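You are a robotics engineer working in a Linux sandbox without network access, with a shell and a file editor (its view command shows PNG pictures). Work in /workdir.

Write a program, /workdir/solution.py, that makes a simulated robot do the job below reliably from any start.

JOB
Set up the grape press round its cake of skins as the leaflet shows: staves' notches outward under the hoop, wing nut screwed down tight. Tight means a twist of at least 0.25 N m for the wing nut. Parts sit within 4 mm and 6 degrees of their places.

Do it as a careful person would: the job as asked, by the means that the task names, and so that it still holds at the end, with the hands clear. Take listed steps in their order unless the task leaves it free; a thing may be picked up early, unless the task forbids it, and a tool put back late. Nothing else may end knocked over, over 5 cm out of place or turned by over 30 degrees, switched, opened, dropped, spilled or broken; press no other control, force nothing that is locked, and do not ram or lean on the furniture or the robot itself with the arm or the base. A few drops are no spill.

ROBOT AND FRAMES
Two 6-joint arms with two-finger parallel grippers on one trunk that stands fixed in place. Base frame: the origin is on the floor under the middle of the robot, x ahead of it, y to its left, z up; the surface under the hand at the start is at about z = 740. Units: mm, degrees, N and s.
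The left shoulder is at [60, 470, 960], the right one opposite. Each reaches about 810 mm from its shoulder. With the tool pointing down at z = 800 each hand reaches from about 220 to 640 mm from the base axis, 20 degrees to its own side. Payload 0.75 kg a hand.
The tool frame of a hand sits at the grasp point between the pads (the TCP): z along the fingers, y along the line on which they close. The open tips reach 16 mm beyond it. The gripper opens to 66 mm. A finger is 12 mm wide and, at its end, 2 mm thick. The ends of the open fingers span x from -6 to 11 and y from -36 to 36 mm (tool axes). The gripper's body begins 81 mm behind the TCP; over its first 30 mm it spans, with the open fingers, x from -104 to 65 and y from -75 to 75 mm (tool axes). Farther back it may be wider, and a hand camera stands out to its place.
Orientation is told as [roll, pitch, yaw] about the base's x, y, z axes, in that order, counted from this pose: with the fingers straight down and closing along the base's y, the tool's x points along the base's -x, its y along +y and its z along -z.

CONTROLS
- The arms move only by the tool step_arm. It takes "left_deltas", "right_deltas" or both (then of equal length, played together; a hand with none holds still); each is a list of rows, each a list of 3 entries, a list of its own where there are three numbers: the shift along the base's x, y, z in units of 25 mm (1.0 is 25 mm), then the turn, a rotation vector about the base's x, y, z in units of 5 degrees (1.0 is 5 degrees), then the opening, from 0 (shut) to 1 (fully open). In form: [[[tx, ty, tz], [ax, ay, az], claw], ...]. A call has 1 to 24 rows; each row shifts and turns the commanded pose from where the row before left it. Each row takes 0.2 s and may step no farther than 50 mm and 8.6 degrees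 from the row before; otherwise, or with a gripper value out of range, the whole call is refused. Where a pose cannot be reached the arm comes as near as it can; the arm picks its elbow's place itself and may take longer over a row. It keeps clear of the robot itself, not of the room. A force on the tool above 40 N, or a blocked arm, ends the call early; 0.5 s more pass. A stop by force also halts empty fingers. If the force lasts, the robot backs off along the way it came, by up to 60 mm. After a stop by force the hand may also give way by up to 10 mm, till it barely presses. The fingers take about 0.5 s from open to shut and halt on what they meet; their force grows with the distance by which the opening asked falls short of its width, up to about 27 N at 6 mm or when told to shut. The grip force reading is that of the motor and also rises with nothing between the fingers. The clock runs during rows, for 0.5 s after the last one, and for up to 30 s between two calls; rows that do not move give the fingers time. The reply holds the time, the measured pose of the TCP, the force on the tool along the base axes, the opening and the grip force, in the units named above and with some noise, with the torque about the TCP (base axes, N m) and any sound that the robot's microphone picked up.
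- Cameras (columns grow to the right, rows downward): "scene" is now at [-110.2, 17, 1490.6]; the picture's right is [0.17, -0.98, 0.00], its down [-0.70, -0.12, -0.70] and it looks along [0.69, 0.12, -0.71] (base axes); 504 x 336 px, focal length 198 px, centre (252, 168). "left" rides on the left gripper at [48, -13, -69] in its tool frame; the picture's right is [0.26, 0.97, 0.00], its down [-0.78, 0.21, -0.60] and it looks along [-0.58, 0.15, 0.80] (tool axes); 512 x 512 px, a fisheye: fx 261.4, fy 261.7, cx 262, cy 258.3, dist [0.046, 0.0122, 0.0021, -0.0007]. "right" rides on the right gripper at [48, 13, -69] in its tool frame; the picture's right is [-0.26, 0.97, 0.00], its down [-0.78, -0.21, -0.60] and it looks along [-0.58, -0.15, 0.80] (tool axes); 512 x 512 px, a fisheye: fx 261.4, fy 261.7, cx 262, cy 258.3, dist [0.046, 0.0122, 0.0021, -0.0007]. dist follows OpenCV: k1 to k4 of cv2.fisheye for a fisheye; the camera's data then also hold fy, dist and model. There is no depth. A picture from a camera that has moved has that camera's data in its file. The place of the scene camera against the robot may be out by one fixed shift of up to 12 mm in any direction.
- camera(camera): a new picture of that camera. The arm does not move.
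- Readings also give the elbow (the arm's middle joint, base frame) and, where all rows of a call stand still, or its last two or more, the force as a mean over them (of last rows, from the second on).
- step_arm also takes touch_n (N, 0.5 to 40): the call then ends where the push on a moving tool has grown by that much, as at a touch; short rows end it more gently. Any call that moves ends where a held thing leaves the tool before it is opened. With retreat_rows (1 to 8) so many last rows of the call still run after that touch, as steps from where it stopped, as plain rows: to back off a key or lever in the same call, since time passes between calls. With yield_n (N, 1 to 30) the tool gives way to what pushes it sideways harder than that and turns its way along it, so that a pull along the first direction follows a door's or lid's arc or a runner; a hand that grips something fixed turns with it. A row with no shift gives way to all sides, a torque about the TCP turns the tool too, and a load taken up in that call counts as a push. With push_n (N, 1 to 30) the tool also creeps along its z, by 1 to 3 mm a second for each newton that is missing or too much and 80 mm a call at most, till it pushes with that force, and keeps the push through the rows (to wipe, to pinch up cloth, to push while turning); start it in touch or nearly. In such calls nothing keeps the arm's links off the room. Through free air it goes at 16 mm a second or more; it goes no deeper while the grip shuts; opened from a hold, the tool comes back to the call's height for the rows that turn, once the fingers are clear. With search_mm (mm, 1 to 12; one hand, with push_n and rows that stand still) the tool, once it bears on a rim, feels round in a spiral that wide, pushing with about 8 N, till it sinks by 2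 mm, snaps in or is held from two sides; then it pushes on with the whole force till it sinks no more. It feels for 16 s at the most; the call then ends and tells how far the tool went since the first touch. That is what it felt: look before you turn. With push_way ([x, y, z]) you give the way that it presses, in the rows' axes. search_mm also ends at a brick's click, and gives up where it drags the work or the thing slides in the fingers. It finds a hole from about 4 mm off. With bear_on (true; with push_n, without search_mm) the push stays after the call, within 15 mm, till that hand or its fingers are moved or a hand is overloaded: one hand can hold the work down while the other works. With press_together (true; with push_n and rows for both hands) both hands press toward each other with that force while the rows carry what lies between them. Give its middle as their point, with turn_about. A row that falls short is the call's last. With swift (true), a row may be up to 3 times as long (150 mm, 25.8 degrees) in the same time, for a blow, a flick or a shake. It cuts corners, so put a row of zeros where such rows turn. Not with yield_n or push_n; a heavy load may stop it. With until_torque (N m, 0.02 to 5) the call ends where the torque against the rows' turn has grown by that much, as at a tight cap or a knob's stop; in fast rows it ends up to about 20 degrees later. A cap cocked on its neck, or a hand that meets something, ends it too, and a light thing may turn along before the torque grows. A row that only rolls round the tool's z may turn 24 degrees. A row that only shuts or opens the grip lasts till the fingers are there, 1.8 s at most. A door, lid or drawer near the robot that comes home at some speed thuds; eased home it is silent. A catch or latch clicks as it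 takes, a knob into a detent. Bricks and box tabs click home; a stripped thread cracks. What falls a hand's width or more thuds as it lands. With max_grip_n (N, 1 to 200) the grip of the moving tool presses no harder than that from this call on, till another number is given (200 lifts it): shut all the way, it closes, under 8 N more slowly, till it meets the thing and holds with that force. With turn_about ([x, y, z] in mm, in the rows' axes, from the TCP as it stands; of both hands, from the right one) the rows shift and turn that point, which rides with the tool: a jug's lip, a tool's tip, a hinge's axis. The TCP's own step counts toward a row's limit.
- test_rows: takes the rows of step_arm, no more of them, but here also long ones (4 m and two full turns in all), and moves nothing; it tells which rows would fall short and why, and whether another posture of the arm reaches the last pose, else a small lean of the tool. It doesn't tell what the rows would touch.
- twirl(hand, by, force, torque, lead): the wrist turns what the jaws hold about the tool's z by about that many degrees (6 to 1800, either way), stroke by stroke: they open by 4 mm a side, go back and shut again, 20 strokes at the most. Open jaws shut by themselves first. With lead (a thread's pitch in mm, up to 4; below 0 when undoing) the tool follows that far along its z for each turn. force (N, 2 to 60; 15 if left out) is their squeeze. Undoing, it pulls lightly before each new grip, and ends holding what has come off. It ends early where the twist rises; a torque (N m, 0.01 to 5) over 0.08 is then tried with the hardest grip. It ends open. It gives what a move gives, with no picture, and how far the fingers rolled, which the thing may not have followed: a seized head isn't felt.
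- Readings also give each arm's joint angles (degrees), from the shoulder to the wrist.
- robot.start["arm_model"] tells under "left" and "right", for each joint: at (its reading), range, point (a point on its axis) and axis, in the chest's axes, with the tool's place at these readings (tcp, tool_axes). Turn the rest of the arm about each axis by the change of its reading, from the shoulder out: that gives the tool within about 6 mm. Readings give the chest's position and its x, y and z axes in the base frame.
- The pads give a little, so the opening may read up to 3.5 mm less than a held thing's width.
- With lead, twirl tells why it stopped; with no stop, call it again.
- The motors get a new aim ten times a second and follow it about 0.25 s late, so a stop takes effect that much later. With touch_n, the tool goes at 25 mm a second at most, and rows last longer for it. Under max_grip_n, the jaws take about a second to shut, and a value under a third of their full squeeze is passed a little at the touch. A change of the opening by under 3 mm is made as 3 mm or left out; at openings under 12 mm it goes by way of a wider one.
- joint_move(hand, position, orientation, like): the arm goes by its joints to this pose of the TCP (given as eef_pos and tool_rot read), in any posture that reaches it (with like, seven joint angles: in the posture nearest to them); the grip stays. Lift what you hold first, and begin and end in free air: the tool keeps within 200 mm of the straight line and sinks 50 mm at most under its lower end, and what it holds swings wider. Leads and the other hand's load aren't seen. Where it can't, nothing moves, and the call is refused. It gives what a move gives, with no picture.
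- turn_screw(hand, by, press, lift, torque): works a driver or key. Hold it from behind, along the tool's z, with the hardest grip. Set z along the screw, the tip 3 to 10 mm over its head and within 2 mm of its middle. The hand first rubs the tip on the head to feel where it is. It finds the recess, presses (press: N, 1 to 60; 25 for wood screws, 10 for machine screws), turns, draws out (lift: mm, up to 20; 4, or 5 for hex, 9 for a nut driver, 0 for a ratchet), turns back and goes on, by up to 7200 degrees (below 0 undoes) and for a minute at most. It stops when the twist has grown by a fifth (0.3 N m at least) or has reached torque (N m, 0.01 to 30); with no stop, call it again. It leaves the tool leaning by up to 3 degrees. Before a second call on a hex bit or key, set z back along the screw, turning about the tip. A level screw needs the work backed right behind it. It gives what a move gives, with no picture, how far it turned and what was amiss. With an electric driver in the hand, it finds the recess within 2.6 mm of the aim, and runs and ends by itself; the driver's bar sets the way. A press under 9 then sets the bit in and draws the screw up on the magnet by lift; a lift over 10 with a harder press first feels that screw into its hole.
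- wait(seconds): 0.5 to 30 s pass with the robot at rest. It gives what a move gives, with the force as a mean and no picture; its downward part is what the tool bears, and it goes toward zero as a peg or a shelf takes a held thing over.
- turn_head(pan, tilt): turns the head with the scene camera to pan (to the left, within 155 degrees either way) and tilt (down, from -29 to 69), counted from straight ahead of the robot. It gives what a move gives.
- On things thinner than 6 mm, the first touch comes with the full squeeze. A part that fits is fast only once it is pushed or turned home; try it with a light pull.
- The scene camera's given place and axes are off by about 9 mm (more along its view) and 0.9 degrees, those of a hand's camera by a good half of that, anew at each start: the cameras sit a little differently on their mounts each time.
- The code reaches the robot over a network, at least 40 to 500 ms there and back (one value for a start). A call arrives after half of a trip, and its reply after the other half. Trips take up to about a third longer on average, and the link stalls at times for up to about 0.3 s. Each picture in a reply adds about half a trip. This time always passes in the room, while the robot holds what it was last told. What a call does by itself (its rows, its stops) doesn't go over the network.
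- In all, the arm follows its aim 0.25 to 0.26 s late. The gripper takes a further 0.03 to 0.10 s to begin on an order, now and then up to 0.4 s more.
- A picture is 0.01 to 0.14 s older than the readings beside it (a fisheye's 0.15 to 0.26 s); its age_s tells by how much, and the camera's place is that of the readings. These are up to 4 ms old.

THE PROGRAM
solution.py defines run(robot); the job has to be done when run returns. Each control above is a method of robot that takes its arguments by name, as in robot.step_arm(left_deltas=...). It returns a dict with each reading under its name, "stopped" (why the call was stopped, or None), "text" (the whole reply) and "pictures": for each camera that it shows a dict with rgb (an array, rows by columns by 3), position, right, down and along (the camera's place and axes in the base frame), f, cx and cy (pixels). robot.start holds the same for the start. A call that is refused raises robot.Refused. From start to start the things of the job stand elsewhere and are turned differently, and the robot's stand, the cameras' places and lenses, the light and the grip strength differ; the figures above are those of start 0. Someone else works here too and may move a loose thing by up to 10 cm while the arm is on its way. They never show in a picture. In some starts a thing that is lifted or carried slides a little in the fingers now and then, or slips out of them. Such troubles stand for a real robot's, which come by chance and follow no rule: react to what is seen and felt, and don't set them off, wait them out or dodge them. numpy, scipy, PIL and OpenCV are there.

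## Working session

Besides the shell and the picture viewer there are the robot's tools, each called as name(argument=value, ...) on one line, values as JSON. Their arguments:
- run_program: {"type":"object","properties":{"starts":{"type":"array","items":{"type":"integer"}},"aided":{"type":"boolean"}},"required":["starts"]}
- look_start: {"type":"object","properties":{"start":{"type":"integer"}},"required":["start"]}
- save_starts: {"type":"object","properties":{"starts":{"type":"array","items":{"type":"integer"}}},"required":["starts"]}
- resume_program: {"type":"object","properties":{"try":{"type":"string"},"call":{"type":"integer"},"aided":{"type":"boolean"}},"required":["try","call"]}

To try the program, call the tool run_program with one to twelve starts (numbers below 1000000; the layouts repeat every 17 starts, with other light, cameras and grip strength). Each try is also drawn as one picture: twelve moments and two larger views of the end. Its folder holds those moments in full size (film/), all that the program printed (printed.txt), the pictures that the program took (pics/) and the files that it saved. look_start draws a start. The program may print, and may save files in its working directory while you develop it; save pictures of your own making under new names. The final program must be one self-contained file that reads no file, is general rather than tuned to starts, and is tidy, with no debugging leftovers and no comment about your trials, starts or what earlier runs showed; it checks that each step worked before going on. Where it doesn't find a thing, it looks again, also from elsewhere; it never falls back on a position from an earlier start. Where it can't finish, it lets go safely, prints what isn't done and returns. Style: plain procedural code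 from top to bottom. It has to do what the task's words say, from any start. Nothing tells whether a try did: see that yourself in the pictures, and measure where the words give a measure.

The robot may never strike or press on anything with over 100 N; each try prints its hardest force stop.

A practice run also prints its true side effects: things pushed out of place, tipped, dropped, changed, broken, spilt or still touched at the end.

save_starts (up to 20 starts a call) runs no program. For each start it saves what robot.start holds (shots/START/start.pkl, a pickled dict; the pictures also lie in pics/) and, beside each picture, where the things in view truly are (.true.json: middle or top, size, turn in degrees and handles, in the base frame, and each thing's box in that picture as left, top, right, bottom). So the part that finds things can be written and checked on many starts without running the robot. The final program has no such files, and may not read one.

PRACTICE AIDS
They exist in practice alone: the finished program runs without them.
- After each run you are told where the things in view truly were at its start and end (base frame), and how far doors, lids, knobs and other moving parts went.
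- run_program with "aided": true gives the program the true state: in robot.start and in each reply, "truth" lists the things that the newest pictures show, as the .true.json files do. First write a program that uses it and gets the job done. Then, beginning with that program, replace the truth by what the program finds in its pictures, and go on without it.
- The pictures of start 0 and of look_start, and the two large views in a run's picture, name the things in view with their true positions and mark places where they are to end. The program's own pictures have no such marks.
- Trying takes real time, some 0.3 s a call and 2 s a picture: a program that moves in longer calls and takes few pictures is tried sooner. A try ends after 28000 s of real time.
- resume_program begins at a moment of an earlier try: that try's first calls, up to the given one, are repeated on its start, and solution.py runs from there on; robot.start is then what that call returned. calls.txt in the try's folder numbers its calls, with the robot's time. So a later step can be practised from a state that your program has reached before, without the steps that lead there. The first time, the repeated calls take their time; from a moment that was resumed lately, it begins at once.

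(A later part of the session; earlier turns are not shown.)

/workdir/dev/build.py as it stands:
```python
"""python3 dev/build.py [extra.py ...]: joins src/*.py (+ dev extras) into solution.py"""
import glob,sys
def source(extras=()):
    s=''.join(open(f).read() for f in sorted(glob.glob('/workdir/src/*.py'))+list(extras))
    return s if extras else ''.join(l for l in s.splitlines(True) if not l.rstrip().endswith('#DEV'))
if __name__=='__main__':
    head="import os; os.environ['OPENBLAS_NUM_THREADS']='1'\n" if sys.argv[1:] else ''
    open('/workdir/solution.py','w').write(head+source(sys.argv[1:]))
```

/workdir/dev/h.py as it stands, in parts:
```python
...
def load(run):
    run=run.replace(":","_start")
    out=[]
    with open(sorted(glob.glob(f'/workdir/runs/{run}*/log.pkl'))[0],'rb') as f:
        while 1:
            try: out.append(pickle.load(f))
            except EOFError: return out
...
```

```bash
cd /workdir/dev; cat lg.py | head -30; python3 lg.py 049:112 510 537 | cut -c1-200; cat pn.py
```

```text
"""lg.py run lo hi: calls"""
from h import *
L=load(sys.argv[1]);n=None
first=[k['n'] for nm,k,r in L if nm=='world'][0];n=first-(L[1][0]!='world')
for nm,k,r in L[1:]:
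    if nm=='world': continue
    n+=1
    if int(sys.argv[2])<=n<=int(sys.argv[3]):
        s='left' if 'left_deltas' in k or k.get('camera')=='left' or k.get('hand')=='left' else 'right'
        if nm=='camera': print(n,'cam',s[0]);continue
        rows=k.get(s+'_deltas',[])
        print(n,s[0],len(rows),f"o{rows[-1][2]*66:.0f}",'w',r[s+'_grip_width'],r[s+'_eef_pos'],r[s+'_contact_force'],r['stopped'] or '', 'OOR' if 'out of reach' in r['text'] else '',[l for l in r['text'].split('\n') if 'sound' in l] or '')
510 cam l
511 l 3 o30 w 29.7 [417.2, 62.1, 962.9] [2.8, -3.8, -0.4]   
512 l 7 o30 w 29.7 [457.0, 99.5, 915.9] [-2.9, 3.6, 0.9]   
513 cam l
514 l 4 o30 w 29.7 [459.3, 100.1, 889.7] [1.7, -0.7, 2.2]   
515 l 2 o30 w 29.7 [459.1, 101.4, 890.2] [5.4, -5.6, -1.2]   
516 l 2 o30 w 29.7 [459.1, 99.9, 889.2] [-2.7, 3.3, -0.6]   
517 l 2 o30 w 29.7 [458.3, 101.9, 889.7] [3.6, -3.0, -2.6]   
518 l 2 o30 w 29.7 [458.6, 101.2, 891.2] [2.8, -3.3, -1.3]   
519 cam l
520 l 3 o30 w 30.2 [461.7, 99.6, 879.9] [-3.1, 1.9, 11.8]   
521 l 2 o30 w 30.5 [461.8, 99.2, 879.7] [-3.7, 3.1, 16.1]   
522 l 2 o30 w 30.5 [462.1, 98.9, 879.6] [-4.1, 2.9, 18.7]   
523 l 2 o30 w 30.5 [462.1, 98.8, 879.6] [-2.8, 0.4, 20.0]   
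524 l 2 o30 w 30.0 [461.4, 99.8, 879.6] [-1.2, 1.4, 18.6]   
525 cam l
526 l 2 o30 w 30.5 [462.4, 98.9, 879.4] [-5.3, 4.8, 20.6]   
527 l 2 o30 w 30.5 [462.4, 99.1, 879.3] [-2.5, 0.7, 23.0]   
528 l 2 o30 w 30.5 [462.5, 99.3, 879.1] [-3.6, 3.3, 23.7]   
529 l 2 o30 w 32.1 [462.1, 103.9, 870.2] [-4.0, 6.0, 18.3]   
530 l 2 o30 w 32.4 [462.3, 105.1, 867.4] [-2.6, 4.3, 19.1]   
531 l 3 o12 w 29.7 [462.4, 106.9, 867.7] [-5.6, 7.2, 22.3]   
532 l 3 o30 w 29.7 [463.7, 108.9, 875.2] [-1.8, 1.6, -0.3]  OOR 
533 l 7 o30 w 29.7 [452.0, 106.4, 886.6] [1.2, 0.8, -3.2]   
534 l 16 o30 w 29.7 [480.3, 64.7, 954.8] [-2.8, 2.8, 1.1]   
535 l 3 o66 w 65.6 [480.5, 64.2, 954.8] [-0.8, -0.8, 0.6]   
536 cam l
537 l 24 o66 w 65.6 [284.9, 419.5, 1101.5] [2.6, -1.8, 1.6]   
"""pn.py half cols size run:start,n,n ...: chosen pictures with the estimates"""
from h import *
a=sys.argv;z,c,size=map(int,a[1:4]);ims=[]
for spec in a[4:]:
    run,*ns=spec.split(',')
    for n,get in pictures(run):
        if str(n) in ns:
            pic=get();h=pic.arm.held
            im=drawn(pic,None,size,None if z==256 else (pixel(pic,apply(inv(where(pic.camera)),apply(where(h),(0,0,30)) if h and h.kind is STAVE else middle_of(h) if h else apply(where(pic.arm),PAD))),z));cv2.putText(im,f'{run} {n}',(3,14),0,.5,(255,255,0));ims.append(im)
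sheet(ims,min(c,len(ims)))
```

```bash
cd /workdir/dev; python3 pn.py 130 3 430 049:112,510,513,519,525,536,542
```

```text
(no output)
```

View /workdir/tmp/a.png

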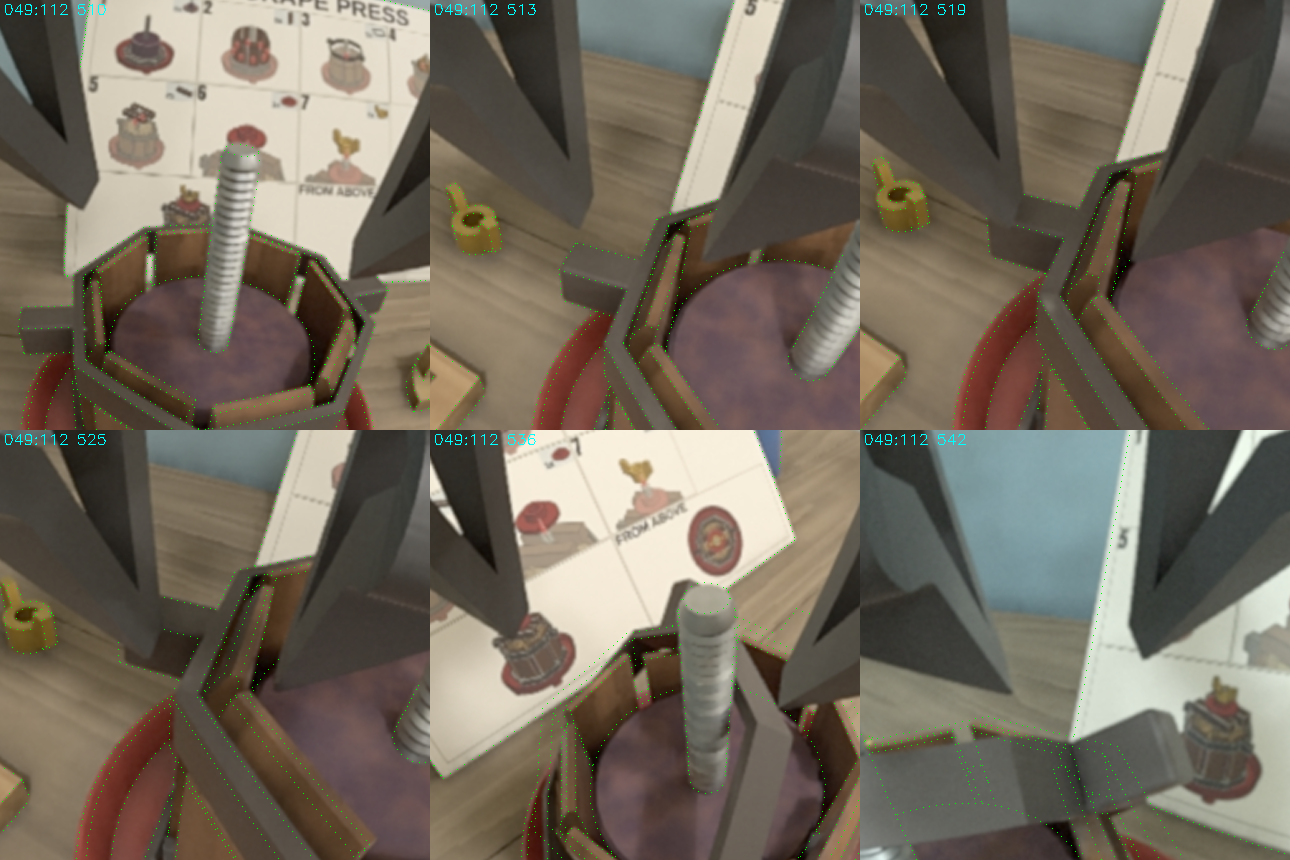

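```bash
cd /workdir; grep -h "astride.* 93\.\]" runs/04[49]_*/out.txt runs/037_*/out.txt runs/034_*/out.txt | awk '{ $1="";$2=""; print }' | grep "14\." | cut -c1-150; echo; grep -h "astride.* 93\.\]" runs/04[49]_*/out.txt runs/037_*/out.txt runs/034_*/out.txt | wc -l; sed -n 1,175p src/b_shapes.py
```

```text
  astride right 4.5 [ 0. -14. 93.] [ 0. -0.1 -0.4 0.1 -0.1 0.1] [ 4. 6.2 -1.7]
  astride left 3.6 [ 0. 14. 93.] [-2.8 4.2 3.3 -0.6 0.1 -0.3] [-2.6 4.3 19.1]

32


# ------------------------------------------------------------------ shapes

ON_EDGE = spin(x=90)
SLOT_RADIUS, SLOT_FLOOR, SLOT_TOP = 61.2, 26.0, 41.3
CAKE_TOP, SPINDLE_TOP = 99.8, 201.0


def polygon(apothem, sides):
    a = (np.arange(sides) + 0.5) * 2 * np.pi / sides
    return apothem / np.cos(np.pi / sides) * np.c_[np.cos(a), np.sin(a)]


def circle(radius, sides=32):
    return polygon(radius * (1 + np.cos(np.pi / sides)) / 2, sides)


def rect(x0, x1, y0, y1):
    y0, y1 = sorted((y0, y1))
    return np.array([[x0, y0], [x1, y0], [x1, y1], [x0, y1]], float)


def prism(bottom, z0, z1, stuff="", top=None, holes=(), frame=np.eye(4)):
    """A convex solid between two outlines, with its planes and its edges."""
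    top = bottom if top is None else top
    low = apply(frame, np.c_[bottom, np.full(len(bottom), z0)])
    high = apply(frame, np.c_[top, np.full(len(top), z1)])
    low2, high2 = np.roll(low, -1, 0), np.roll(high, -1, 0)
    side = np.cross(low2 - low, high - low)
    side /= norm(side, axis=1)[:, None]
    up = np.tile(frame[:3, 2], (len(low), 1))
    normals = np.vstack([side, up[0], -up[0]])
    edges = [np.stack([low, low2, side, -up], 1), np.stack([high, high2, side, up], 1),
             np.stack([low, high, side, np.roll(side, 1, 0)], 1)]
    corners = np.vstack([low, high])
    middle = corners.mean(0)
    return SimpleNamespace(
        normals=normals, offsets=(normals * np.vstack([low, high[0], low[0]])).sum(1),
        edges=np.vstack(edges + [hole.edges for hole in holes]), stuff=stuff, holes=holes,
        corners=corners, middle=middle, radius=norm(corners - middle, axis=1).max())


def placed(solid, T):
    """A copy of the solid, standing at the pose T."""
    normals, edges = solid.normals @ T[:3, :3].T, solid.edges @ T[:3, :3].T
    edges[:, :2] += T[:3, 3]
    return SimpleNamespace(
        normals=normals, offsets=solid.offsets + normals @ T[:3, 3], edges=edges,
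        stuff=solid.stuff, holes=[placed(hole, T) for hole in solid.holes],
        middle=apply(T, solid.middle), radius=solid.radius)


def outside(solid, points):
    """How far the points lie outside the solid, its holes left aside."""
    return (points @ solid.normals.T - solid.offsets).max(-1)


def skin(solid, spacing):
    """Points spread over the surface of a solid."""
    low, high = np.split(solid.corners, 2)
    layers = np.linspace(0, 1, int(norm(high - low, axis=1).max() / spacing) + 2)
    rings = [low + share * (high - low) for share in layers]
    for cap in (low, high):
        middle = cap.mean(0)
        count = int(norm(cap - middle, axis=1).max() / spacing) + 1
        rings += [middle + share * (cap - middle) for share in np.arange(count) / count]
    points = np.vstack([np.linspace(a, b, int(norm(b - a) / spacing * 1.5) + 2)
                        for ring in rings for a, b in zip(ring, np.roll(ring, -1, 0))])
    for hole in solid.holes:
        points = points[outside(hole, points) > 0.01]
    return points[np.unique(np.round(points / spacing), axis=0, return_index=True)[1]]


def kind(name, solids, rests=(np.eye(4),), slopes=(), turns=360, spacing=5.0):
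    """A kind of thing. Rests are the ways it lies, slopes are tilts from which it settles
    upright, and turns is its period in yaw."""
    cloud = np.vstack([skin(solid, spacing) for solid in solids])
    corners, middle = np.vstack([s.corners for s in solids]), (cloud.min(0) + cloud.max(0)) / 2
    rests, slopes = ([raised(R, -apply(R, corners)[:, 2].min()) for R in each]
                     for each in (rests, slopes))
    return SimpleNamespace(
        name=name, solids=solids, stuff=solids[0].stuff, rests=rests, slopes=slopes, turns=turns,
        cloud=cloud, marks=cloud[::2], middle=middle, radius=norm(cloud - middle, axis=1).max(),
        short=0, grips=[])


def base_solids():
    basin = prism(circle(91.5, 48), SLOT_FLOOR, 39.5, top=circle(98.7, 48))
    slots = [prism(rect(55, 68, -19.2, 19.2), SLOT_FLOOR, SLOT_TOP, frame=spin(z=45 * k))
             for k in range(8)]
    return [prism(circle(95.8, 48), 14.6, 39.5, "red", top=circle(102.3, 48), holes=[basin]),
            prism(polygon(72.3, 8), SLOT_FLOOR, SLOT_TOP, "iron", holes=slots),
            prism(circle(50.6), SLOT_TOP, CAKE_TOP, "cake"),
            prism(circle(7.5, 16), CAKE_TOP, 196.5, "steel"),
            prism(circle(7.5, 16), 196.5, SPINDLE_TOP, "steel", top=circle(6, 16))]


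def stave_solids():
    neck = [[-6.09, 79], [1.09, 79], [1.09, 94], [-2.6, 102], [-6.09, 102]]
    return [prism(rect(-6.09, 6.09, -19, 19), 0, 79, "oak"),
            prism(neck, -19, 19, "oak", frame=ON_EDGE)]


def hoop_solids():
    ring = prism(polygon(67.4, 8), 0, 18, "iron", holes=[prism(polygon(62.6, 8), 0, 18)])
    return [ring] + [prism(rect(67.4, 90.5, -6.7, 6.7), 1, 17, "iron", frame=spin(z=a))
                     for a in (0, 180)]


def board_solids():
    arc = np.linspace(-1, 1, 17) * np.arccos(0.9 / 52.5)
    notch = prism(rect(0.9, 9.3, -9.3, 9.3), 0, 13)
    return [prism(52.5 * np.c_[np.cos(arc), np.sin(arc)], 0, 13, "pine", holes=[notch]),
            prism(rect(19, 33, -40, 40), 13, 35.5, "pine"),
            prism(rect(19, 33, 35.7, 40), 35.5, 41, "pine"),
            prism(rect(19, 33, -35.7, -40), 35.5, 41, "pine")]


def plate_solids():
    bore = [prism(circle(8.2, 16), 0, 20)]
    return [prism(circle(34), 0, 6, "red", holes=bore),
            prism(circle(17, 24), 6, 20, "red", holes=bore)]


def nut_solids():
    boss = prism(circle(16.1, 24), 0, 19.5, "brass", holes=[prism(circle(8, 16), 0, 19.5)])
    wing = [[14, 2], [30, 12], [30, 34], [20, 34], [14, 18.6]]
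    return [boss] + [prism(wing, -4.1, 4.1, "brass", frame=spin(z=a) @ ON_EDGE) for a in (0, 180)]


def fingertips(width):
    """The front wedges of both fingers, in the tool frame."""
    w = width / 2
    return [prism(rect(-16.7, 16.4, s * (w + 3.9), s * (w + 19.1)), -25, 16.7, "finger",
                  top=rect(-1.9, 7.9, s * (w - 0.2), s * (w + 1.5))) for s in (1, -1)]


def finger_roots(width):
    w = width / 2
    return [solid for s in (1, -1) for solid in (
        prism(rect(-28, 30, s * (w + 5), s * (w + 25)), -46, -25, "root",
              top=rect(-17.5, 21, s * (w + 3.5), s * (w + 20))),
        prism(rect(-28, 30, s * (w + 5), s * (w + 25)), -80, -46, "root"))]


HAND_BODY = [prism(rect(-27, 30, -75, 75), -102, -78), prism(rect(-104, -25, -24, 24), -135, -81),
             prism(rect(28, 65, -25, 25), -90, -63), prism(rect(-32, 32, -32, 32), -235, -100)]

BASE = kind("press base", base_solids(), turns=45, spacing=6)
BASE.rests, BASE.marks = [np.eye(4)], BASE.cloud[norm(BASE.cloud[:, :2], axis=1) > 80]
STAVE = kind("stave", stave_solids(),
             [np.eye(4), spin(y=-90), spin(y=90), spin(x=90), spin(x=-90)])
HOOP = kind("hoop", hoop_solids(), turns=180)
BOARD = kind("half board", board_solids(), [spin(y=tilt) for tilt in (0, 125, -123, 180)],
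             [spin(y=38), spin(y=-38)])
BLOCK = kind("block", [prism(rect(-49.8, 49.8, -11.75, 11.75), 0.3, 23.8, "dark")], turns=180)
BLOCK.rests = [np.eye(4)]
PLATE = kind("pressure plate", plate_solids(), [np.eye(4), spin(y=180)], [spin(y=38)], turns=15)
ON_A_WING = [spin(x=tilt) @ spin(z=roll) for tilt in (90, -90) for roll in (24, -24)]
NUT = kind("wing nut", nut_solids(), [np.eye(4), spin(y=180)] + ON_A_WING,
           [spin(x=35), spin(x=-35)], turns=180, spacing=4)
RACK_SLOTS = [pose((x, y, 5)) for x in (-78, -26, 26, 78) for y in (-37.5, 37.5)]
RACK_HOLES = [prism(rect(-6.5, 6.5, -19.5, 19.5), 0, 13, frame=slot) for slot in RACK_SLOTS]
RACK = kind("rack", [prism(rect(-105, 105, -70, 70), 0, 18, "rack", holes=RACK_HOLES)],
            turns=180, spacing=9)
LEAFLET = kind("leaflet", [prism(rect(0, 2, -211, 211), 0, 305, "paper", frame=spin(y=29))],
               spacing=10)
JUG = kind("jug", [prism(circle(47), 0, 183, "blue")], turns=15, spacing=10)
PLATFORM = kind("platform", [prism(rect(-200, 162, -700, 700), 700, 835)], spacing=200)
BUILT = kind("built press", [prism(circle(70, 16), 40, 128), prism(circle(55, 16), 128, 165),
                             prism(rect(-7, 7, -91, 91), 106, 124)], spacing=20)
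ORDER = [STAVE, HOOP, BOARD, BLOCK, PLATE, NUT]
STOCK = [(LEAFLET, 1), (RACK, 1), (JUG, 1), (HOOP, 1), (PLATE, 1), (NUT, 1),
         (BOARD, 2), (STAVE, 8), (BLOCK, 2)]
```

```bash
cd /workdir; grep -n "" runs/049_start116/out.txt | cut -c1-200 | sed -n 1,75p
```

```text
1:[32 108s] checkpoint stave0
2:[32 108s] stave right 7 lean 45.0 way 0 0 22 cost 6.0  [363.4 -28.5 791.1]
3:[46 158s]   pick True 5.9 [-0.3 -0.1 -1.3 -0.  -1.5  0.5]
4:[55 178s]   before release [ 0.7  0.9  0.2  0.2 -0.  -0.3] [ 4.2  1.4 -2.6]
5:[58 182s]   set down True [ 320. -180.]
6:[58 182s] stave right 7 lean 60.0 way 0 0 22 cost 4.7  [ 320.3 -179.6  790.9]
7:[72 206s]   pick True 5.9 [ 0.4 -0.  -0.  -0.1 -0.7 -0.1]
8:[83 235s]   entry 1 1 [ 0.8 -5.9 14.5] [ 1.9 -1.1 14.9] [ 2.5  0.7 15.5] [ 8.2  3.3 -1. ] felt 15.5 True [ 1.9  0.8 14.7]
9:[93 254s]   entry 1 0.6 [-0.6 -2.4  9.9] [ 2.4  0.4 13.5] [-0.2  1.6  8.1] [ 9.2  4.3 -3.6] 1.2 felt 1.2 True [-0.4 -1.6  1.8]
10:[96 258s]   seated? [ 0.2  0.3  0.3  0.2 -0.2 -0.6] ('true-base', array([61.,  3., 77.]), 4.0, 0, 'est', array([61.3,  2.7, 77.2]))
11:[96 258s] checkpoint stave1
12:[96 258s] stave right 7 lean 30.0 way 0 0 22 cost 2.5  [375.1  56.3 791.1]
13:[114 290s]   pick True 5.9 [ 0.2  0.  -1.1  0.1 -0.3  0. ]
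14:[126 318s]   entry 1 1 [ 0.2 -3.5 13.4] [-0.   0.2  9.6] [0.7 2.5 6.9] [ 8.   6.  -2.8] 2.9 felt 2.9 True [-0.4 -1.2  1.2]
15:[129 322s]   seated? [ 0.   0.1  0.7  0.1 -0.   0.2] ('true-base', array([ 45., -41.,  77.]), -42.0, 0, 'est', array([ 44.9, -41.7,  77.7]))
16:[129 322s] checkpoint stave2
17:[129 322s] stave left 7 lean 40.0 way 0 0 22 cost 2.9  [492.9 402.6 791. ]
18:[144 353s]   pick True 5.9 [-0.5  0.4 -0.2  0.2  0.4 -0.5]
19:[156 382s]   entry -1 1 [-0.5  4.9 13. ] [-0.4  0.5  8.2] [ 0.5 -0.9  8.2] [ 6.  -5.8 -1.5] 3.0 1.4 felt 1.4 True [ 0.4 -0.2  0.6]
20:[159 388s]   seated? [ 0.2 -0.4  0.3 -0.1  0.1  0.3] ('true-base', array([41., 45., 77.]), 48.0, 0, 'est', array([42.3, 44.5, 77.3]))
21:[159 388s] checkpoint stave3
22:[159 388s] stave right 38 lean 40.0 way 0 0 22 cost 5.2  [322.9  87.  791.2]
23:[175 422s]   pick True 37.0 [-0.1  0.1  0.6  0.6 -0.4  0. ]
24:[187 452s]   entry 1 1 [-1.8 -5.9 11.8] [-1.7 -1.3  8.8] [-1.4  1.   7.1] [ 6.7  3.3 -2. ] 2.4 felt 2.4 True [1.  0.1 2.3]
25:[190 456s]   seated? [ 0.   0.2 -0.  -0.  -0.3  0.4] ('true-base', array([  3., -61.,  77.]), -87.0, 0, 'est', array([  2.1, -61.2,  76.9]))
26:[190 456s] checkpoint stave4
27:[190 456s] stave left 7 lean 50.0 way 0 0 22 cost 3.1  [468.8  98.3 791.1]
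28:[206 490s]   pick True 5.9 [-1.1  0.2  0.4 -0.3  0.6 -0.1]
29:[216 512s]   entry -1 1 [-0.7  5.  12. ] [-1.4  0.   8.5] [ 0.7 -1.1  5.6] [-0.7  1.6  0.8] 0.3 felt 0.3 True [0.  1.  1.1]
30:[219 516s]   seated? [ 0.  -0.2  0.2 -0.1 -0.2  0.2] ('true-base', array([-4., 60., 77.]), 93.0, 0, 'est', array([-1.5, 61.2, 77.2]))
31:[219 516s] checkpoint stave5
32:[219 516s] stave left 7 lean 45.0 way 0 0 22 cost 3.7  [318.5 298.8 791.1]
33:[233 541s]   pick True 5.9 [-0.5  0.6  0.7 -1.2  0.6 -1. ]
34:[246 574s]   entry 1 1 [-1.1 -3.3 12.8] [-0.2  1.8  9.6] [-0.4  3.3  9.7] [ 6.4 -8.8 -1.2] 3.8 1.0 felt 1.0 True [-0.   0.4 -0.4]
35:[249 580s]   seated? [-0.   1.1  0.3  0.5  0.2 -0.6] ('true-base', array([-41., -46.,  77.]), -132.0, 0, 'est', array([-40.7, -45.7,  77.3]))
36:[249 580s] checkpoint stave6
37:[249 580s] stave left 38 lean 20.0 way 0 0 22 cost 10.1 stop [584.7 182.1 790.9]
38:[262 611s]   pick True 37.0 [-0.7 -0.2 -2.1 -0.6  0.3  0.6]
39:[269 629s]   before release [ 0.5 -0.7 -0.4  0.  -0.   0.1] [-0.6  0.4  1.4]
40:[272 632s]   set down True [320.  90.]
41:[272 632s] stave right 7 lean 30.0 way 0 0 22 cost 2.5  [323.1  91.8 790.9]
42:[287 667s]   pick False 0.0 [ 0.4  0.   0.  -0.   0.  -0. ]
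43:[287 667s]   LOST
44:[356 901s] stave left 7 lean 35.0 way 0 0 22 cost 10.4 stop [585.3  91.9 791. ]
45:[373 944s]   pick True 5.9 [-0.9  0.4  0.4 -0.  -0.1 -0.3]
46:[379 960s]   before release [-0.3  0.3  0.3 -0.2  0.   0.3] [-0.3 -1.4  2. ]
47:[382 964s]   set down True [317. -60.]
48:[382 964s] stave right 7 lean 30.0 way 0 0 22 cost 2.5  [316.7 -60.1 790.9]
49:[398 996s]   pick True 5.9 [ 0.7  0.1 -0.5  0.5 -0.7  0.4]
50:[411 1027s]   entry -1 1 [-0.4  3.7 12.8] [-0.2 -0.6  9.4] [ 0.9 -2.6  7.8] [ 5.   5.4 -1.8] 3.9 1.5 felt 1.5 True [-0.1  0.8  0.9]
51:[414 1032s]   seated? [-0.   0.1  0.9  0.   0.1  0.2] ('true-base', array([-46.,  40.,  77.]), 138.0, 0, 'est', array([-44.9,  41.6,  77.9]))
52:[414 1032s] checkpoint stave7
53:[481 1263s] stave left 38 lean 80.0 way 0 0 22 cost 25.4 stop [414.5 100.3 765.8]
54:[487 1290s]   pick False 59.7 
55:[556 1541s] stave NO PLAN []
56:[630 1806s] stave NO PLAN []
57:[639 1834s] stave left 38 lean 90.0 way 0 0 22 cost 19.3 stop [430.6 126.2 765.3]
58:[646 1858s]   pick False 59.7 
59:[722 2124s] stave NO PLAN []
60:[791 2396s] stave NO PLAN []
61:[870 2679s] stave NO PLAN []
62:[942 2947s] stave NO PLAN []
63:[1018 3216s] stave left 7 lean 35.0 way 0 0 22 cost 5.1  [472.5 217.3 792.1]
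64:[1023 3233s]   pick False 28.7 
65:[1098 3493s] stave NO PLAN []
66:[1098 3493s] FAILED stave
67:Not done: the staves, the hoop, the boards, the blocks, the plate, starting the nut, tightening the nut, keeping the blocks even
68:[1100 3505s] base [508. -42.] -87.0 est[  1.2 -11.6] 61/0 62/0 61/0 61/0 61/0 61/0 60/0
69:[1100 3505s] real 3522 cpu 973
```

```bash
cd /workdir/dev; python3 lg.py 049:116 272 292 | cut -c1-220; cat > t2.py <<'E'
from h import *
L=load('049:116');n=0;last=None
for nm,k,r in L[1:]:
    if nm=='world': continue
    n+=1
    if 'truth' in r and 280<n:
        s=sorted([(tuple(t['centre']),t['yaw'],t['tilt']) for t in r['truth'] if t['name']=='oak stave' and (t['tilt']>5 or t['centre'][2]<785)])
        if s!=last and s: print(n,nm,s);last=s
E
python3 t2.py | head -20; python3 ev.py 049:116 | head
```

```text
272 cam l
273 l 24 o58 w 58.1 [285.4, 343.5, 1050.0] [2.7, -1.0, 1.2]   
274 l 15 o58 w 58.1 [240.2, 439.7, 1084.9] [1.9, -0.8, 1.9]   
275 r 3 o29 w 28.7 [249.6, -422.3, 1087.3] [-0.6, -0.1, -0.1]   
276 r 24 o29 w 28.7 [326.1, 51.3, 952.6] [-3.5, -4.4, 0.7]   
277 r 9 o29 w 28.7 [329.0, 92.1, 898.0] [-3.3, -5.3, -0.4]   
278 r 3 o29 w 28.7 [329.1, 92.3, 898.1] [-3.6, -5.6, 0.0]   
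279 cam r
280 r 4 o29 w 28.7 [324.0, 92.2, 871.3] [0.2, 2.2, 1.3]   
281 cam r
282 r 3 o29 w 28.7 [324.7, 92.7, 856.2] [0.0, -1.1, 0.8]   
283 cam r
284 r 2 o29 w 28.7 [325.2, 93.4, 852.0] [1.2, 0.8, 2.0]   
285 r 3 o0 w 5.9 [324.3, 93.9, 851.9] [-0.2, -0.3, 5.7]   
286 r 3 o0 w 5.9 [324.3, 94.0, 851.8] [-1.0, -1.7, 4.7]   
287 r 7 o0 w 0.0 [321.7, 94.1, 897.3] [1.3, 1.6, -0.2] stopped in row 7 (right hand): the held thing left the tool; the commanded pose is now the measured one  
288 r 3 o20 w 20.1 [321.5, 94.2, 897.3] [-0.3, -0.2, 0.6]   
289 r 7 o20 w 20.1 [319.5, 92.5, 938.5] [1.1, 0.8, -3.1]   
290 r 10 o20 w 20.1 [258.8, 71.3, 897.1] [2.5, 7.4, -2.0]   
291 r 3 o66 w 66.0 [258.8, 71.6, 897.5] [1.4, 6.3, -1.5]   
292 cam r
287 step_arm [((314.0, 129.0, 110.0), 91.0, 158)]
288 step_arm [((329.0, 172.0, 6.0), 150.0, 90)]
402 step_arm [((329.0, 172.0, 6.0), 150.0, 90), ((460.0, -2.0, 835.0), 139.0, 7)]
403 step_arm [((329.0, 172.0, 6.0), 150.0, 90), ((460.0, -1.0, 839.0), 139.0, 7)]
405 step_arm [((329.0, 172.0, 6.0), 150.0, 90), ((461.0, 2.0, 831.0), 139.0, 8)]
407 step_arm [((329.0, 172.0, 6.0), 150.0, 90), ((464.0, 5.0, 827.0), 139.0, 9)]
408 step_arm [((329.0, 172.0, 6.0), 150.0, 90)]
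049:116
  270:stave [318, 97, 794]>[320, 98, 791] t1 l49
  287:stave [320, 98, 791]>[314, 129, 110] t158 r788
  288:stave [314, 129, 110]>[329, 172, 6] t90 r895
  380:stave [315, -53, 795]>[315, -53, 791] t0 l53
```

```bash
cd /workdir/dev; cat sl.py; python3 sl.py 049 044 2>&1 | cut -c1-220 | tail -40; cat > t2.py <<'E'
from h import *
L=load('049:116');n=0
for nm,k,r in L[1:]:
    if nm=='world': continue
    n+=1
    if n in (286,287,288): print(n,r['text'][:900],[ (t['centre'],t['tilt']) for t in r['truth'] if t['name']=='oak stave'],'\n')
E
python3 t2.py
```

```text
"""natural slip-outs: kind, height, what became of it"""
from h import *
for d in sorted(glob.glob('/workdir/runs/0*/out.txt')):
    run=d.split('/')[3]
    if run[:3] not in sys.argv[1:]: continue
    T=open(d).read().split('\n');ns=[int(l[1:].split()[0]) for i,l in enumerate(T) if 'LOST' in l and not any('DROP' in x for x in T[max(i-3,0):i])]
    if not ns: continue
    L=load(run);calls=[(i,e) for i,e in enumerate(L) if e[0] not in('world','start')]
    for n in ns:
        m=n
        while m>1 and not (calls[m-1][1][2].get('stopped')): m-=1
        arm=SimpleNamespace(side='right' if 'right_deltas' in calls[m-1][1][1] else 'left')
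        kinds=[l.split('] ')[1].split(' left')[0].split(' right')[0] for l in T if ' lean ' in l and int(l[1:].split()[0])<n]
        r=calls[m-1][1][2];after=[(q['name'],q['centre'],q['tilt']) for _,e in calls[n:n+14] if e[0]=='camera' for q in e[2].get('truth') or [] if q['tilt']>8 and q['name'] in NAMES]
        print(run,n,n-m,kinds[-1],np.round(r[arm.side+'_eef_pos']),str(r.get('stopped'))[:30],after[-1:] )
044_start96 303 0 stave [292. -18. 887.] stopped in row 7 (right hand): [('oak stave', [280.0, -81.0, 759.0], 90)]
044_start98 319 0 hoop [ 396. -284.  805.] stopped in row 7 (right hand): []
044_start98 434 0 half board [ 498. -267. 1016.] stopped in row 12 (right hand) [('half board', [486.0, -353.0, 779.0], 29)]
044_start99 54 0 stave [344. -28. 885.] stopped in row 7 (right hand): [('oak stave', [389.0, -77.0, 746.0], 90)]
049_start105 527 0 block [ 505. -456.  812.] stopped in row 6 (right hand): []
049_start116 287 0 stave [322.  94. 897.] stopped in row 7 (right hand): [('oak stave', [329.0, 172.0, 6.0], 90)]
286 time: 664.0
left_eef_pos: [239.0, 440.0, 1084.2]
left_tool_rot: [-1.3, 2.9, -0.8]
left_contact_force: [0.8, -0.3, 0.2]
left_mean force: [0.57, -0.08, 0.48]
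left_ft_torque: [-0.03, -0.02, -0.02]
left_grip_width: 58.1
left_gripper_force: 0.0
left_joint angles: [7.7, -31.7, 0.0, 114.6, 1.7, 99.8, 7.1]
left_elbow: [-46.1, 484.0, 1247.0]
right_eef_pos: [324.3, 94.0, 851.8]
right_tool_rot: [2.5, -34.0, 84.9]
right_contact_force: [-1.0, -1.7, 4.7]
right_mean force: [-0.46, -1.04, 5.06]
right_ft_torque: [0.06, 0.09, 0.05]
right_grip_width: 5.9
right_gripper_force: 32.9
right_joint angles: [59.8, 43.1, 0.0, 70.7, 26.3, 38.8, -42.6]
right_elbow: [185.0, -255.1, 1138.0]
right joints allow a turn about the tool's z of: [210.0, -130.0]
chest position: [0.0, 0.1, 959.9]
chest axes: [[1.0, 0.0, 0.0], [0.0, 1.0, 0.0], [0.0, 0.0, 1.0]]
head pan, tilt: [-4.5, 45.8] [([553.0, -83.0, 817.0], 0), ([467.0, -88.0, 817.0], 0), ([511.0, -103.0, 817.0], 0), ([549.0, 3.0, 817.0], 0), ([581.0, 103.0, 791.0], 0), ([569.0, -39.0, 817.0], 0), ([504.0, 18.0, 817.0], 0), ([319.0, 99.0, 791.0], 0)] 

287 time: 666.6
left_eef_pos: [239.0, 440.1, 1084.2]
left_tool_rot: [-1.3, 2.9, -0.8]
left_contact_force: [0.2, 0.2, -0.6]
left_ft_torque: [-0.03, 0.03, -0.02]
left_grip_width: 58.1
left_gripper_force: 0.0
left_joint angles: [7.7, -31.7, 0.0, 114.6, 1.7, 99.8, 7.1]
left_elbow: [-46.1, 484.0, 1247.0]
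right_eef_pos: [321.7, 94.1, 897.3]
right_tool_rot: [2.9, -34.3, 85.2]
right_contact_force: [1.3, 1.6, -0.2]
right_ft_torque: [-0.09, 0.01, 0.05]
right_grip_width: 0.0
right_gripper_force: 25.9
right_joint angles: [59.8, 39.4, 0.0, 68.4, 24.2, 44.4, -39.6]
right_elbow: [178.7, -266.1, 1154.1]
right joints allow a turn about the tool's z of: [210.0, -130.0]
chest position: [0.0, 0.1, 959.9]
chest axes: [[1.0, 0.0, 0.0], [0.0, 1.0, 0.0], [0.0, 0.0, 1.0]]
head pan, tilt: [-4.5, 45.8]
heard: thud, thud
stopped in row 7 (right hand): the held thing left the tool; the commanded pose is now the measured [([553.0, -83.0, 817.0], 0), ([467.0, -88.0, 817.0], 0), ([511.0, -103.0, 817.0], 0), ([549.0, 3.0, 817.0], 0), ([581.0, 103.0, 791.0], 0), ([569.0, -39.0, 817.0], 0), ([504.0, 18.0, 817.0], 0), ([314.0, 129.0, 110.0], 158)] 

288 time: 668.2
left_eef_pos: [239.0, 440.1, 1084.2]
left_tool_rot: [-1.3, 2.8, -0.8]
left_contact_force: [0.2, 0.4, 0.0]
left_mean force: [0.08, 0.15, -0.28]
left_ft_torque: [0.02, -0.02, -0.03]
left_grip_width: 58.1
left_gripper_force: 0.0
left_joint angles: [7.7, -31.7, 0.0, 114.6, 1.7, 99.8, 7.1]
left_elbow: [-46.0, 484.0, 1246.0]
right_eef_pos: [321.5, 94.2, 897.3]
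right_tool_rot: [2.9, -34.3, 85.3]
right_contact_force: [-0.3, -0.2, 0.6]
right_mean force: [0.19, 0.57, -0.04]
right_ft_torque: [-0.05, -0.02, 0.03]
right_grip_width: 20.1
right_gripper_force: 0.1
right_joint angles: [59.8, 39.4, 0.0, 68.4, 24.3, 44.3, -39.7]
right_elbow: [178.7, -266.1, 1154.1]
right joints allow a turn about the tool's z of: [210.0, -130.0]
chest position: [0.0, 0.1, 959.9]
chest axes: [[1.0, 0.0, 0.0], [0.0, 1.0, 0.0], [0.0, 0.0, 1.0]]
head pan, tilt: [-4.5, 45.8]
heard: thud [([553.0, -83.0, 817.0], 0), ([467.0, -88.0, 817.0], 0), ([511.0, -103.0, 817.0], 0), ([549.0, 3.0, 817.0], 0), ([581.0, 103.0, 791.0], 0), ([569.0, -39.0, 817.0], 0), ([504.0, 18.0, 817.0], 0), ([329.0, 172.0, 6.0], 90)] 
```

```bash
cd /workdir/dev; cat an.py; for s in 105 107 108 109 110 111 113 114 115; do echo "== $s"; grep -n -E "False|NO PLAN|LOST|SLID|SWUNG|NOT SEEN|align:|not seen|carry again|free |draw|shoved|push|deeper 8" ../runs/049_start$s/out.txt | cut -c1-170 | head -14; done
```

```text
"""anomalies of a run: python3 dev/an.py 034"""
import glob,sys,re
for d in sorted(glob.glob(f'/workdir/runs/{sys.argv[1]}_start*')):
    out=[];kind=''
    for l in open(d+'/out.txt'):
        m=re.match(r'\[(\d+) \d+s\] +(.*)',l)
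        if not m: continue
        n,t=m.groups()
        if t.startswith('checkpoint'): kind=t.split()[1][:2]+t[-1];tries=0
        e=None
        for k,s in (('PRESS NOT','PRESS'),('LOST','LOST'),('SLID','SLID'),('pick False','pickF'),('set down False','downF'),('not seen in','unseen'),('nut not seen','nutunseen'),('FAILED','FAILED'),('shoved','shove'),('pushed','push'),('free','free')):
            if t.startswith(k): e=s
        if 'NO PLAN' in t: e='NOPLAN'
        if t.startswith(('entry','aligned')):
            tries+=1
            if tries>1: e='retry'
        if e: out.append(f"{n}:{kind}:{e}")
    print(d.split('start')[1],' '.join(out))
== 105
89:[527 1043s]   pick False 0.0 [ 0.7 -0.  -0.1  0.   0.  -0. ]
90:[527 1043s]   LOST
== 107
15:[118 274s]   not seen in seat
36:[264 531s]   not seen in seat
== 108
1:[36 120s] free stave [640.3 -38.5 791. ]
35:[274 665s]   not seen in seat
118:[778 1680s]   deeper 8 [-9.5 -9.6 15.6]
== 109
== 110
15:[126 366s]   pick False 28.8 
== 111
1:[41 127s] free stave [671.4  31.8 790.8]
5:[68 218s] draw [-28.4 -28.    0. ] base [535.  10.] -90.0 est[-3.4  1.9]
6:[84 264s]   shoved right 3.4 7.25 39.9 33.7 [12.1 10.3 15.3]
52:[359 897s]   pick False 59.8 
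== 113
75:[462 1016s]   pick False 45.9 
== 114
== 115
```

```bash
cd /workdir/dev; cat > t3.py <<'E'
"""forces in moves with an empty open hand, before the nut"""
from h import *
import re
F=[]
for d in sorted(glob.glob('/workdir/runs/04[49]_*')):
    run=d.split('/')[3];L=load(run);n=0
    T=open(d+'/out.txt').read();m=re.search(r'\[(\d+) \d+s\] checkpoint nut',T);end=int(m.group(1)) if m else 10**6
    prev={}
    for nm,k,r in L[1:]:
        if nm=='world': continue
        n+=1
        if nm!='step_arm' or n>end: continue
        s='left' if 'left_deltas' in k else 'right';rows=k[s+'_deltas'];o=rows[-1][2]*66
        mv=np.sum([x[0] for x in rows],0)*25
        if o>12.5 and norm(mv)>0.2: F.append((run,n,norm(mv),*r[s+'_contact_force'],o))
    del L
A=np.array([f[2:] for f in F]);print(len(A))
for i,c in enumerate('xyz'): print(c,np.percentile(A[:,1+i],[0.01,0.1,1,50,99,99.9,99.99]))
print('norm',np.percentile(norm(A[:,1:4],axis=1),[50,90,99,99.9]))
for f in F:
    if (f[5]>8 or norm(f[3:6])>13) and '112' not in f[0]: print(f[0],f[1],np.round(f[2:],1))
E
python3 t3.py | head -70
```

```text
5400
x [-20.2 -16.5  -7.9   0.3   6.8   9.2   9.7]
y [-12.   -8.4  -6.    0.    6.2   9.7  12.8]
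z [-4.1 -4.  -3.5  0.9 10.9 32.1 36. ]
norm [ 3.3  6.6 12.9 34.8]
044_start95 352 [ 8.8  4.7 -1.6 15.8 60. ]
044_start95 353 [ 1.1  4.  -1.2 20.8 60. ]
044_start95 354 [ 1.   4.6 -3.3 20.6 60. ]
044_start95 355 [ 0.8  6.5 -3.1 27.8 60. ]
044_start95 356 [ 1.   5.4 -1.1 24.1 60. ]
044_start95 383 [ 1.8 -4.7 -9.8  9.8 60. ]
044_start95 384 [ 0.7 -4.1 -7.7  9.  60. ]
044_start95 385 [  0.6  -5.8 -10.6  13.   60. ]
044_start95 386 [  0.6  -5.3 -11.3  16.   60. ]
044_start96 223 [262.3  -2.5 -12.9  10.   66. ]
```

```bash
cd /workdir; cat src/k_nut.py; cat src/h_look.py; grep -n "settle(" src/*.py | cut -c1-140
```

```text
# ------------------------------------------------------------------ screwing the nut down

# The spindle is too far off for an upright tool, so the open jaws work as a leaning fork.
FORK, PITCH, FULL_ROLL, WING_LEAD, TIGHT = 44.0, 2.0, 150.0, 22.0, 0.46


def fork_axis(arm, nut, lean):
    """A leaning tool frame in the middle of the nut."""
    middle = apply(where(world.base), (0, 0, nut.frame[2, 3] + 17))
    return pointing(middle, heading(middle - arm.shoulder), lean)


def fork(axis, roll, back=0.0):
    """The open jaws astride the nut, rolled about the axis and drawn back along it."""
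    return axis @ pose((0, 0, -16 - back), (0, 0, roll))


def fork_stance(nut):
    """The arm that reaches the nut with the least lean, and that lean."""
    for lean in range(0, 46, 2):
        for arm in world.arms:
            axis = fork_axis(arm, nut, lean)
            if max(strain(arm, fork(axis, 0, back)) for back in (0, HOVER)) < 1.0:
                return arm, lean
    return None, None


def entry_roll(axis, nut):
    """The roll that puts the jaws midway between the wings, with a long stroke ahead."""
    return wrap(heading(np.cross(UP, axis[:3, :3].T @ where(nut)[:3, 1])) + 65, 180) - 65


def wrist_roll(arm):
    return true_joints(arm)[5] * arm.signs[5]


def roll_wrist(arm, to, pace, **options):
    """Rolls the wrist alone, by so many degrees a row."""
    start = true_joints(arm)
    count = int(abs(to - wrist_roll(arm)) / pace) + 2
    steps = np.linspace(start, np.r_[start[:5], to * arm.signs[5]], count)[1:]
    return follow(arm, steps, free=False, **options)


def twist_of(arm):
    """The torque with which the hand turns something clockwise."""
    return -np.dot(world.reply[arm.side + "_ft_torque"], where(arm)[:3, 2])


def thread_left(nut):
    return nut.frame[2, 3] - PLATE_SEAT[2, 3] - 21.2


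def see_nut(arm, nut):
    """Measures how high the nut stands and where its wings point."""
    pic = take_picture(arm)
    if not find_press(pic):
        return False
    doubt = doubt_of(nut, [0.3, 0.3, 1.5, 0.3, 0.3, 15])
    turns = [spin(z=yaw) for yaw in range(0, 180, 30)]
    nut.frame = nut.frame @ best_variant(pic, nut, turns, doubt)[1]
    return track(pic, nut, [doubt] * 2)


def stroke(arm, nut, axis):
    """Gives the nut up to half a turn, draws the fork back, and tells the twist reached."""
    entry, twist = entry_roll(axis, nut), 0.0
    settle(arm, fork(axis, entry, 6), 1.5, (0, 0, 16))
    glide(arm, fork(axis, entry), 3)
    if norm((where(arm) - fork(axis, entry))[:3, 3]) < 3.5:
        if roll_wrist(arm, FULL_ROLL, 8 if thread_left(nut) > 1.3 else 3, until_torque=0.2):
            for _ in range(10):
                twist = twist_of(arm)
                say('    twist',round(twist,2),round(wrist_roll(arm),1),force(arm))#DEV
                if twist >= TIGHT or wrist_roll(arm) > FULL_ROLL + 12:
                    break
                send(arm, row_to(arm, arm.command @ spin(z=2)) + row_to(arm, arm.command) * 2)
        turn = max(wrist_roll(arm) + WING_LEAD - entry - 90, 0)
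        nut.frame = pose((0, 0, -turn * PITCH / 360), (0, 0, -turn)) @ nut.frame
        loosen(nut, [0, 0, 0.3, 0, 0, 8])
        roll_wrist(arm, max(wrist_roll(arm) - 55, entry), 8)
    glide(arm, where(arm) @ pose((0, 0, -HOVER)))
    return twist


def screw_down(nut):
    """Turns the nut by its wings, stroke by stroke, until it is tight on the plate.

    The higher it looks, the more strokes in a row have to end tight.
    """
    arm, lean = fork_stance(nut)
    if arm is None or not clear_the_way(arm):
        return False
    set_opening(arm, FORK)
    tight = 0
    for _ in range(28):
        axis = fork_axis(arm, nut, lean)
        if not (travel(arm, fork(axis, entry_roll(axis, nut), HOVER)) and see_nut(arm, nut)):
            say('  nut not seen')#DEV
            look_at_thing(nut)
            set_opening(arm, FORK)
        elif tight and thread_left(nut) < 0.7 * min(tight, 3):
            say('  tight',arm.side,lean,tight,round(thread_left(nut),1))#DEV
            return True
        else:
            tight = tight + 1 if stroke(arm, nut, fork_axis(arm, nut, lean)) >= TIGHT else 0
    return False


# ------------------------------------------------------------------ looking about

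# Hand poses for the first look round, high over the table: place, azimuth, lean.
FIRST_VIEWS = [((330, 250, 1060), -45, 10), ((250, 200, 1010), -80, 0), ((450, 280, 1030), -65, 20),
               ((330, 130, 1060), -10, 15), ((300, 380, 1040), 0, 15)]


def visible(arm, tool, points, farthest, leaving=None):
    """Which of the points the arm's camera would see well from this tool pose."""
    to_camera = inv(tool @ arm.camera.frame)
    local = apply(to_camera, points)
    distance = norm(local, axis=1)
    scene = [(fingertips(OPEN) + finger_roots(OPEN), inv(arm.camera.frame)),
             (PLATFORM.solids, to_camera)]
    scene += [(thing.kind.solids, to_camera @ where(thing))
              for thing in world.things if thing is not leaving]
    unhidden = cast(scene, local / distance[:, None])[0] > distance - 15
    return unhidden & (local[:, 2] > 0.65 * distance) & (distance < farthest)


def find_press(pic):
    """Follows the press as a whole, or finds it anew, and then measures it part by part."""
    base = world.base
    share, parts = in_sight(pic, base, 600), parts_on(base)
    if share < 0.1:
        return True
    if not track(pic, base, [doubt_of(base, [4, 4, 0, 0, 0, 3])], parts):
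        if share < 0.4:
            return True
        say('  PRESS NOT SEEN')#DEV
        if not (track(pic, base, [doubt_of(base, [15, 15, 0, 0, 0, 8])] * 3, parts)
                or find_base(pic)):
            return False
        square_base()
    if parts and norm(middle_of(base) - where(pic.camera)[:3, 3]) < 330:
        for thing in [base] + [part for part in parts if part.kind is not STAVE]:
            track(pic, thing)
    return True


def unsettle_press():
    """After a touch, the parts on the press may lie a little differently."""
    for part in parts_on(world.base):
        if part.kind is not STAVE:
            loosen(part, [1, 1, 0, 0, 0, 1.5])


def look_round(arm):
    """Takes a picture and brings everything that it shows up to date."""
    pic = take_picture(arm)
    if find_press(pic):
        take_stock(pic)
        world.unseen &= ~visible(arm, where(arm), CELLS, 380)
    return pic


def clear_the_way(arm):
    return all(park(other) for other in world.arms if other is not arm)


def look_at(points, thing=None, arms=None):
    """Takes a free hand's camera to where it sees most of the points, and looks."""
    middle, scene, views = points.mean(0), scene_without(), []
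    for arm in arms or [arm for arm in world.arms if arm.held is None]:
        azimuths = heading(middle - arm.shoulder) + world.dice.uniform(-70, 70, 120)
        tools = np.array([
            pointing(middle, azimuth, world.dice.uniform(0, 60), world.dice.normal(0, 15))
            @ pose((0, 0, -world.dice.uniform(90, 260))) @ pose(turn=world.dice.normal(0, 10, 3))
            for azimuth in azimuths])
        tools = tools[(strain(arm, tools) < 1.5) & (height_of(hand_points(OPEN), tools) > OVERHEAD)]
        if len(tools):
            for tool in tools[clearance(hand_points(OPEN), tools, scene) >= AMPLE][:25]:
                share = visible(arm, tool, points, 400, thing).mean()
                bother = norm(tool[:3, 3] - middle) + 0.15 * norm((tool - where(arm))[:3, 3])
                views.append((bother / 600 - share, arm, tool))
    for _, arm, tool in sorted(views, key=lambda view: view[0])[:3]:
        if clear_the_way(arm) and travel(arm, tool):
            set_opening(arm, OPEN)
            return look_round(arm)
    return None


def look_at_thing(thing):
    return look_at(apply(where(thing), thing.kind.cloud[::len(thing.kind.cloud) // 25]), thing)


def missing_kinds():
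    return [sort for sort, count in STOCK if sort.grips and len(things_of(sort)) < count]


def doubtful_things():
    return [thing for thing in loose_parts() if thing.visits < 2
            and (thing.sightings < 2 or (lookalikes(thing) and thing.facing < SURE_OF_FACING))]


def search_table():
    """Looks at some large patch of the table that hasn't been seen lately."""
    near_an_arm = np.min([norm(CELLS - arm.shoulder, axis=1) for arm in world.arms], 0) < 790
    open_table = near_an_arm & (CELLS[:, 0] > world.table_edge)
    for leaflet in things_of(LEAFLET):
        open_table &= apply(inv(where(leaflet)), CELLS)[:, 0] < 0
    open_table &= norm((CELLS - middle_of(world.base))[:, :2], axis=1) > 110
    if (world.unseen & open_table).sum() < 8:
        world.unseen[:] = True
    left = np.flatnonzero(world.unseen & open_table)
    near = norm(CELLS[left, None] - CELLS[left], axis=2) < 110
    patch = left[near[(near.sum(1) * world.dice.uniform(0.7, 1, len(left))).argmax()]]
    look_at(CELLS[patch])
    world.unseen[patch] &= world.unseen[patch].mean() < 0.8


def complete_stock(needed=None):
    """Looks closer at doubtful things and searches for missing ones, until all are found.

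    A search that has failed is made again only when the needed kind has run out.
    """
    for turn in range(18):
        doubtful, missing = doubtful_things(), missing_kinds()
        if doubtful:
            doubtful[0].visits += 1
            look_at_thing(doubtful[0])
        elif not missing or (world.searched and (needed not in missing or loose_parts(needed))):
            break
        elif world.at_work and turn % 3 == 0:
            look_at(world.lost_at + world.dice.normal(0, [30, 30, 15], (25, 3)))
        else:
            search_table()
    world.searched = True
    world.unseen &= bool(missing_kinds())


def first_look():
    """Calibrates both hands against the press, and finds the parts."""
    for arm in world.arms:
        clear_the_way(arm)
        side, found = np.sign(arm.shoulder[1]), 0
        for place, azimuth, lean in FIRST_VIEWS:
            tool = pointing(np.array(place) * [1, side, 1], azimuth * side, lean)
            follow(arm, joint_steps([true_joints(arm), joints_for(arm, tool)]))
            if found >= 2:
                look_round(arm)
                continue
            pic = take_picture(arm)
            if not found:
                calibrate_mount(pic)
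            found += (found and track(pic, world.base)) or find_base(pic)
        arm.knows_press = found > 0
    if not all(arm.knows_press for arm in world.arms):
        return False
    complete_stock()
    return True
src/e_motion.py:130:def settle(arm, goal, slack=1.0, point=(0, 0, 0), weights=(1, 1, 1)):
src/i_handle.py:58:    settle(arm, goal(22), min(way.play / 9, 2.5), PAD)
src/i_handle.py:62:    settle(arm, goal(5), min(way.play / 11, 2), PAD)
src/i_handle.py:64:    settle(arm, goal(0), 1.2, PAD)
src/i_handle.py:181:        settle(arm, goal, slack, arm.held.frame[:3, 3], (1, 1, 0.5))
src/i_handle.py:230:        settle(arm, goal(10), 2)
src/i_handle.py:234:        settle(arm, goal(2.2), 1.2, arm.held.frame[:3, 3])
src/i_handle.py:289:        settle(arm, goal(height), 1.2, TIP)
src/i_handle.py:294:    settle(arm, moved(here, (free + far) * ahead), 1.0, TIP)
src/j_fit.py:202:        settle(arm, goal(height), 0.8, PAD)
src/j_fit.py:257:        settle(arm, goal, 0.6, middle, (1, 1, 0.3))
src/k_nut.py:70:    settle(arm, fork(axis, entry, 6), 1.5, (0, 0, 16))
```

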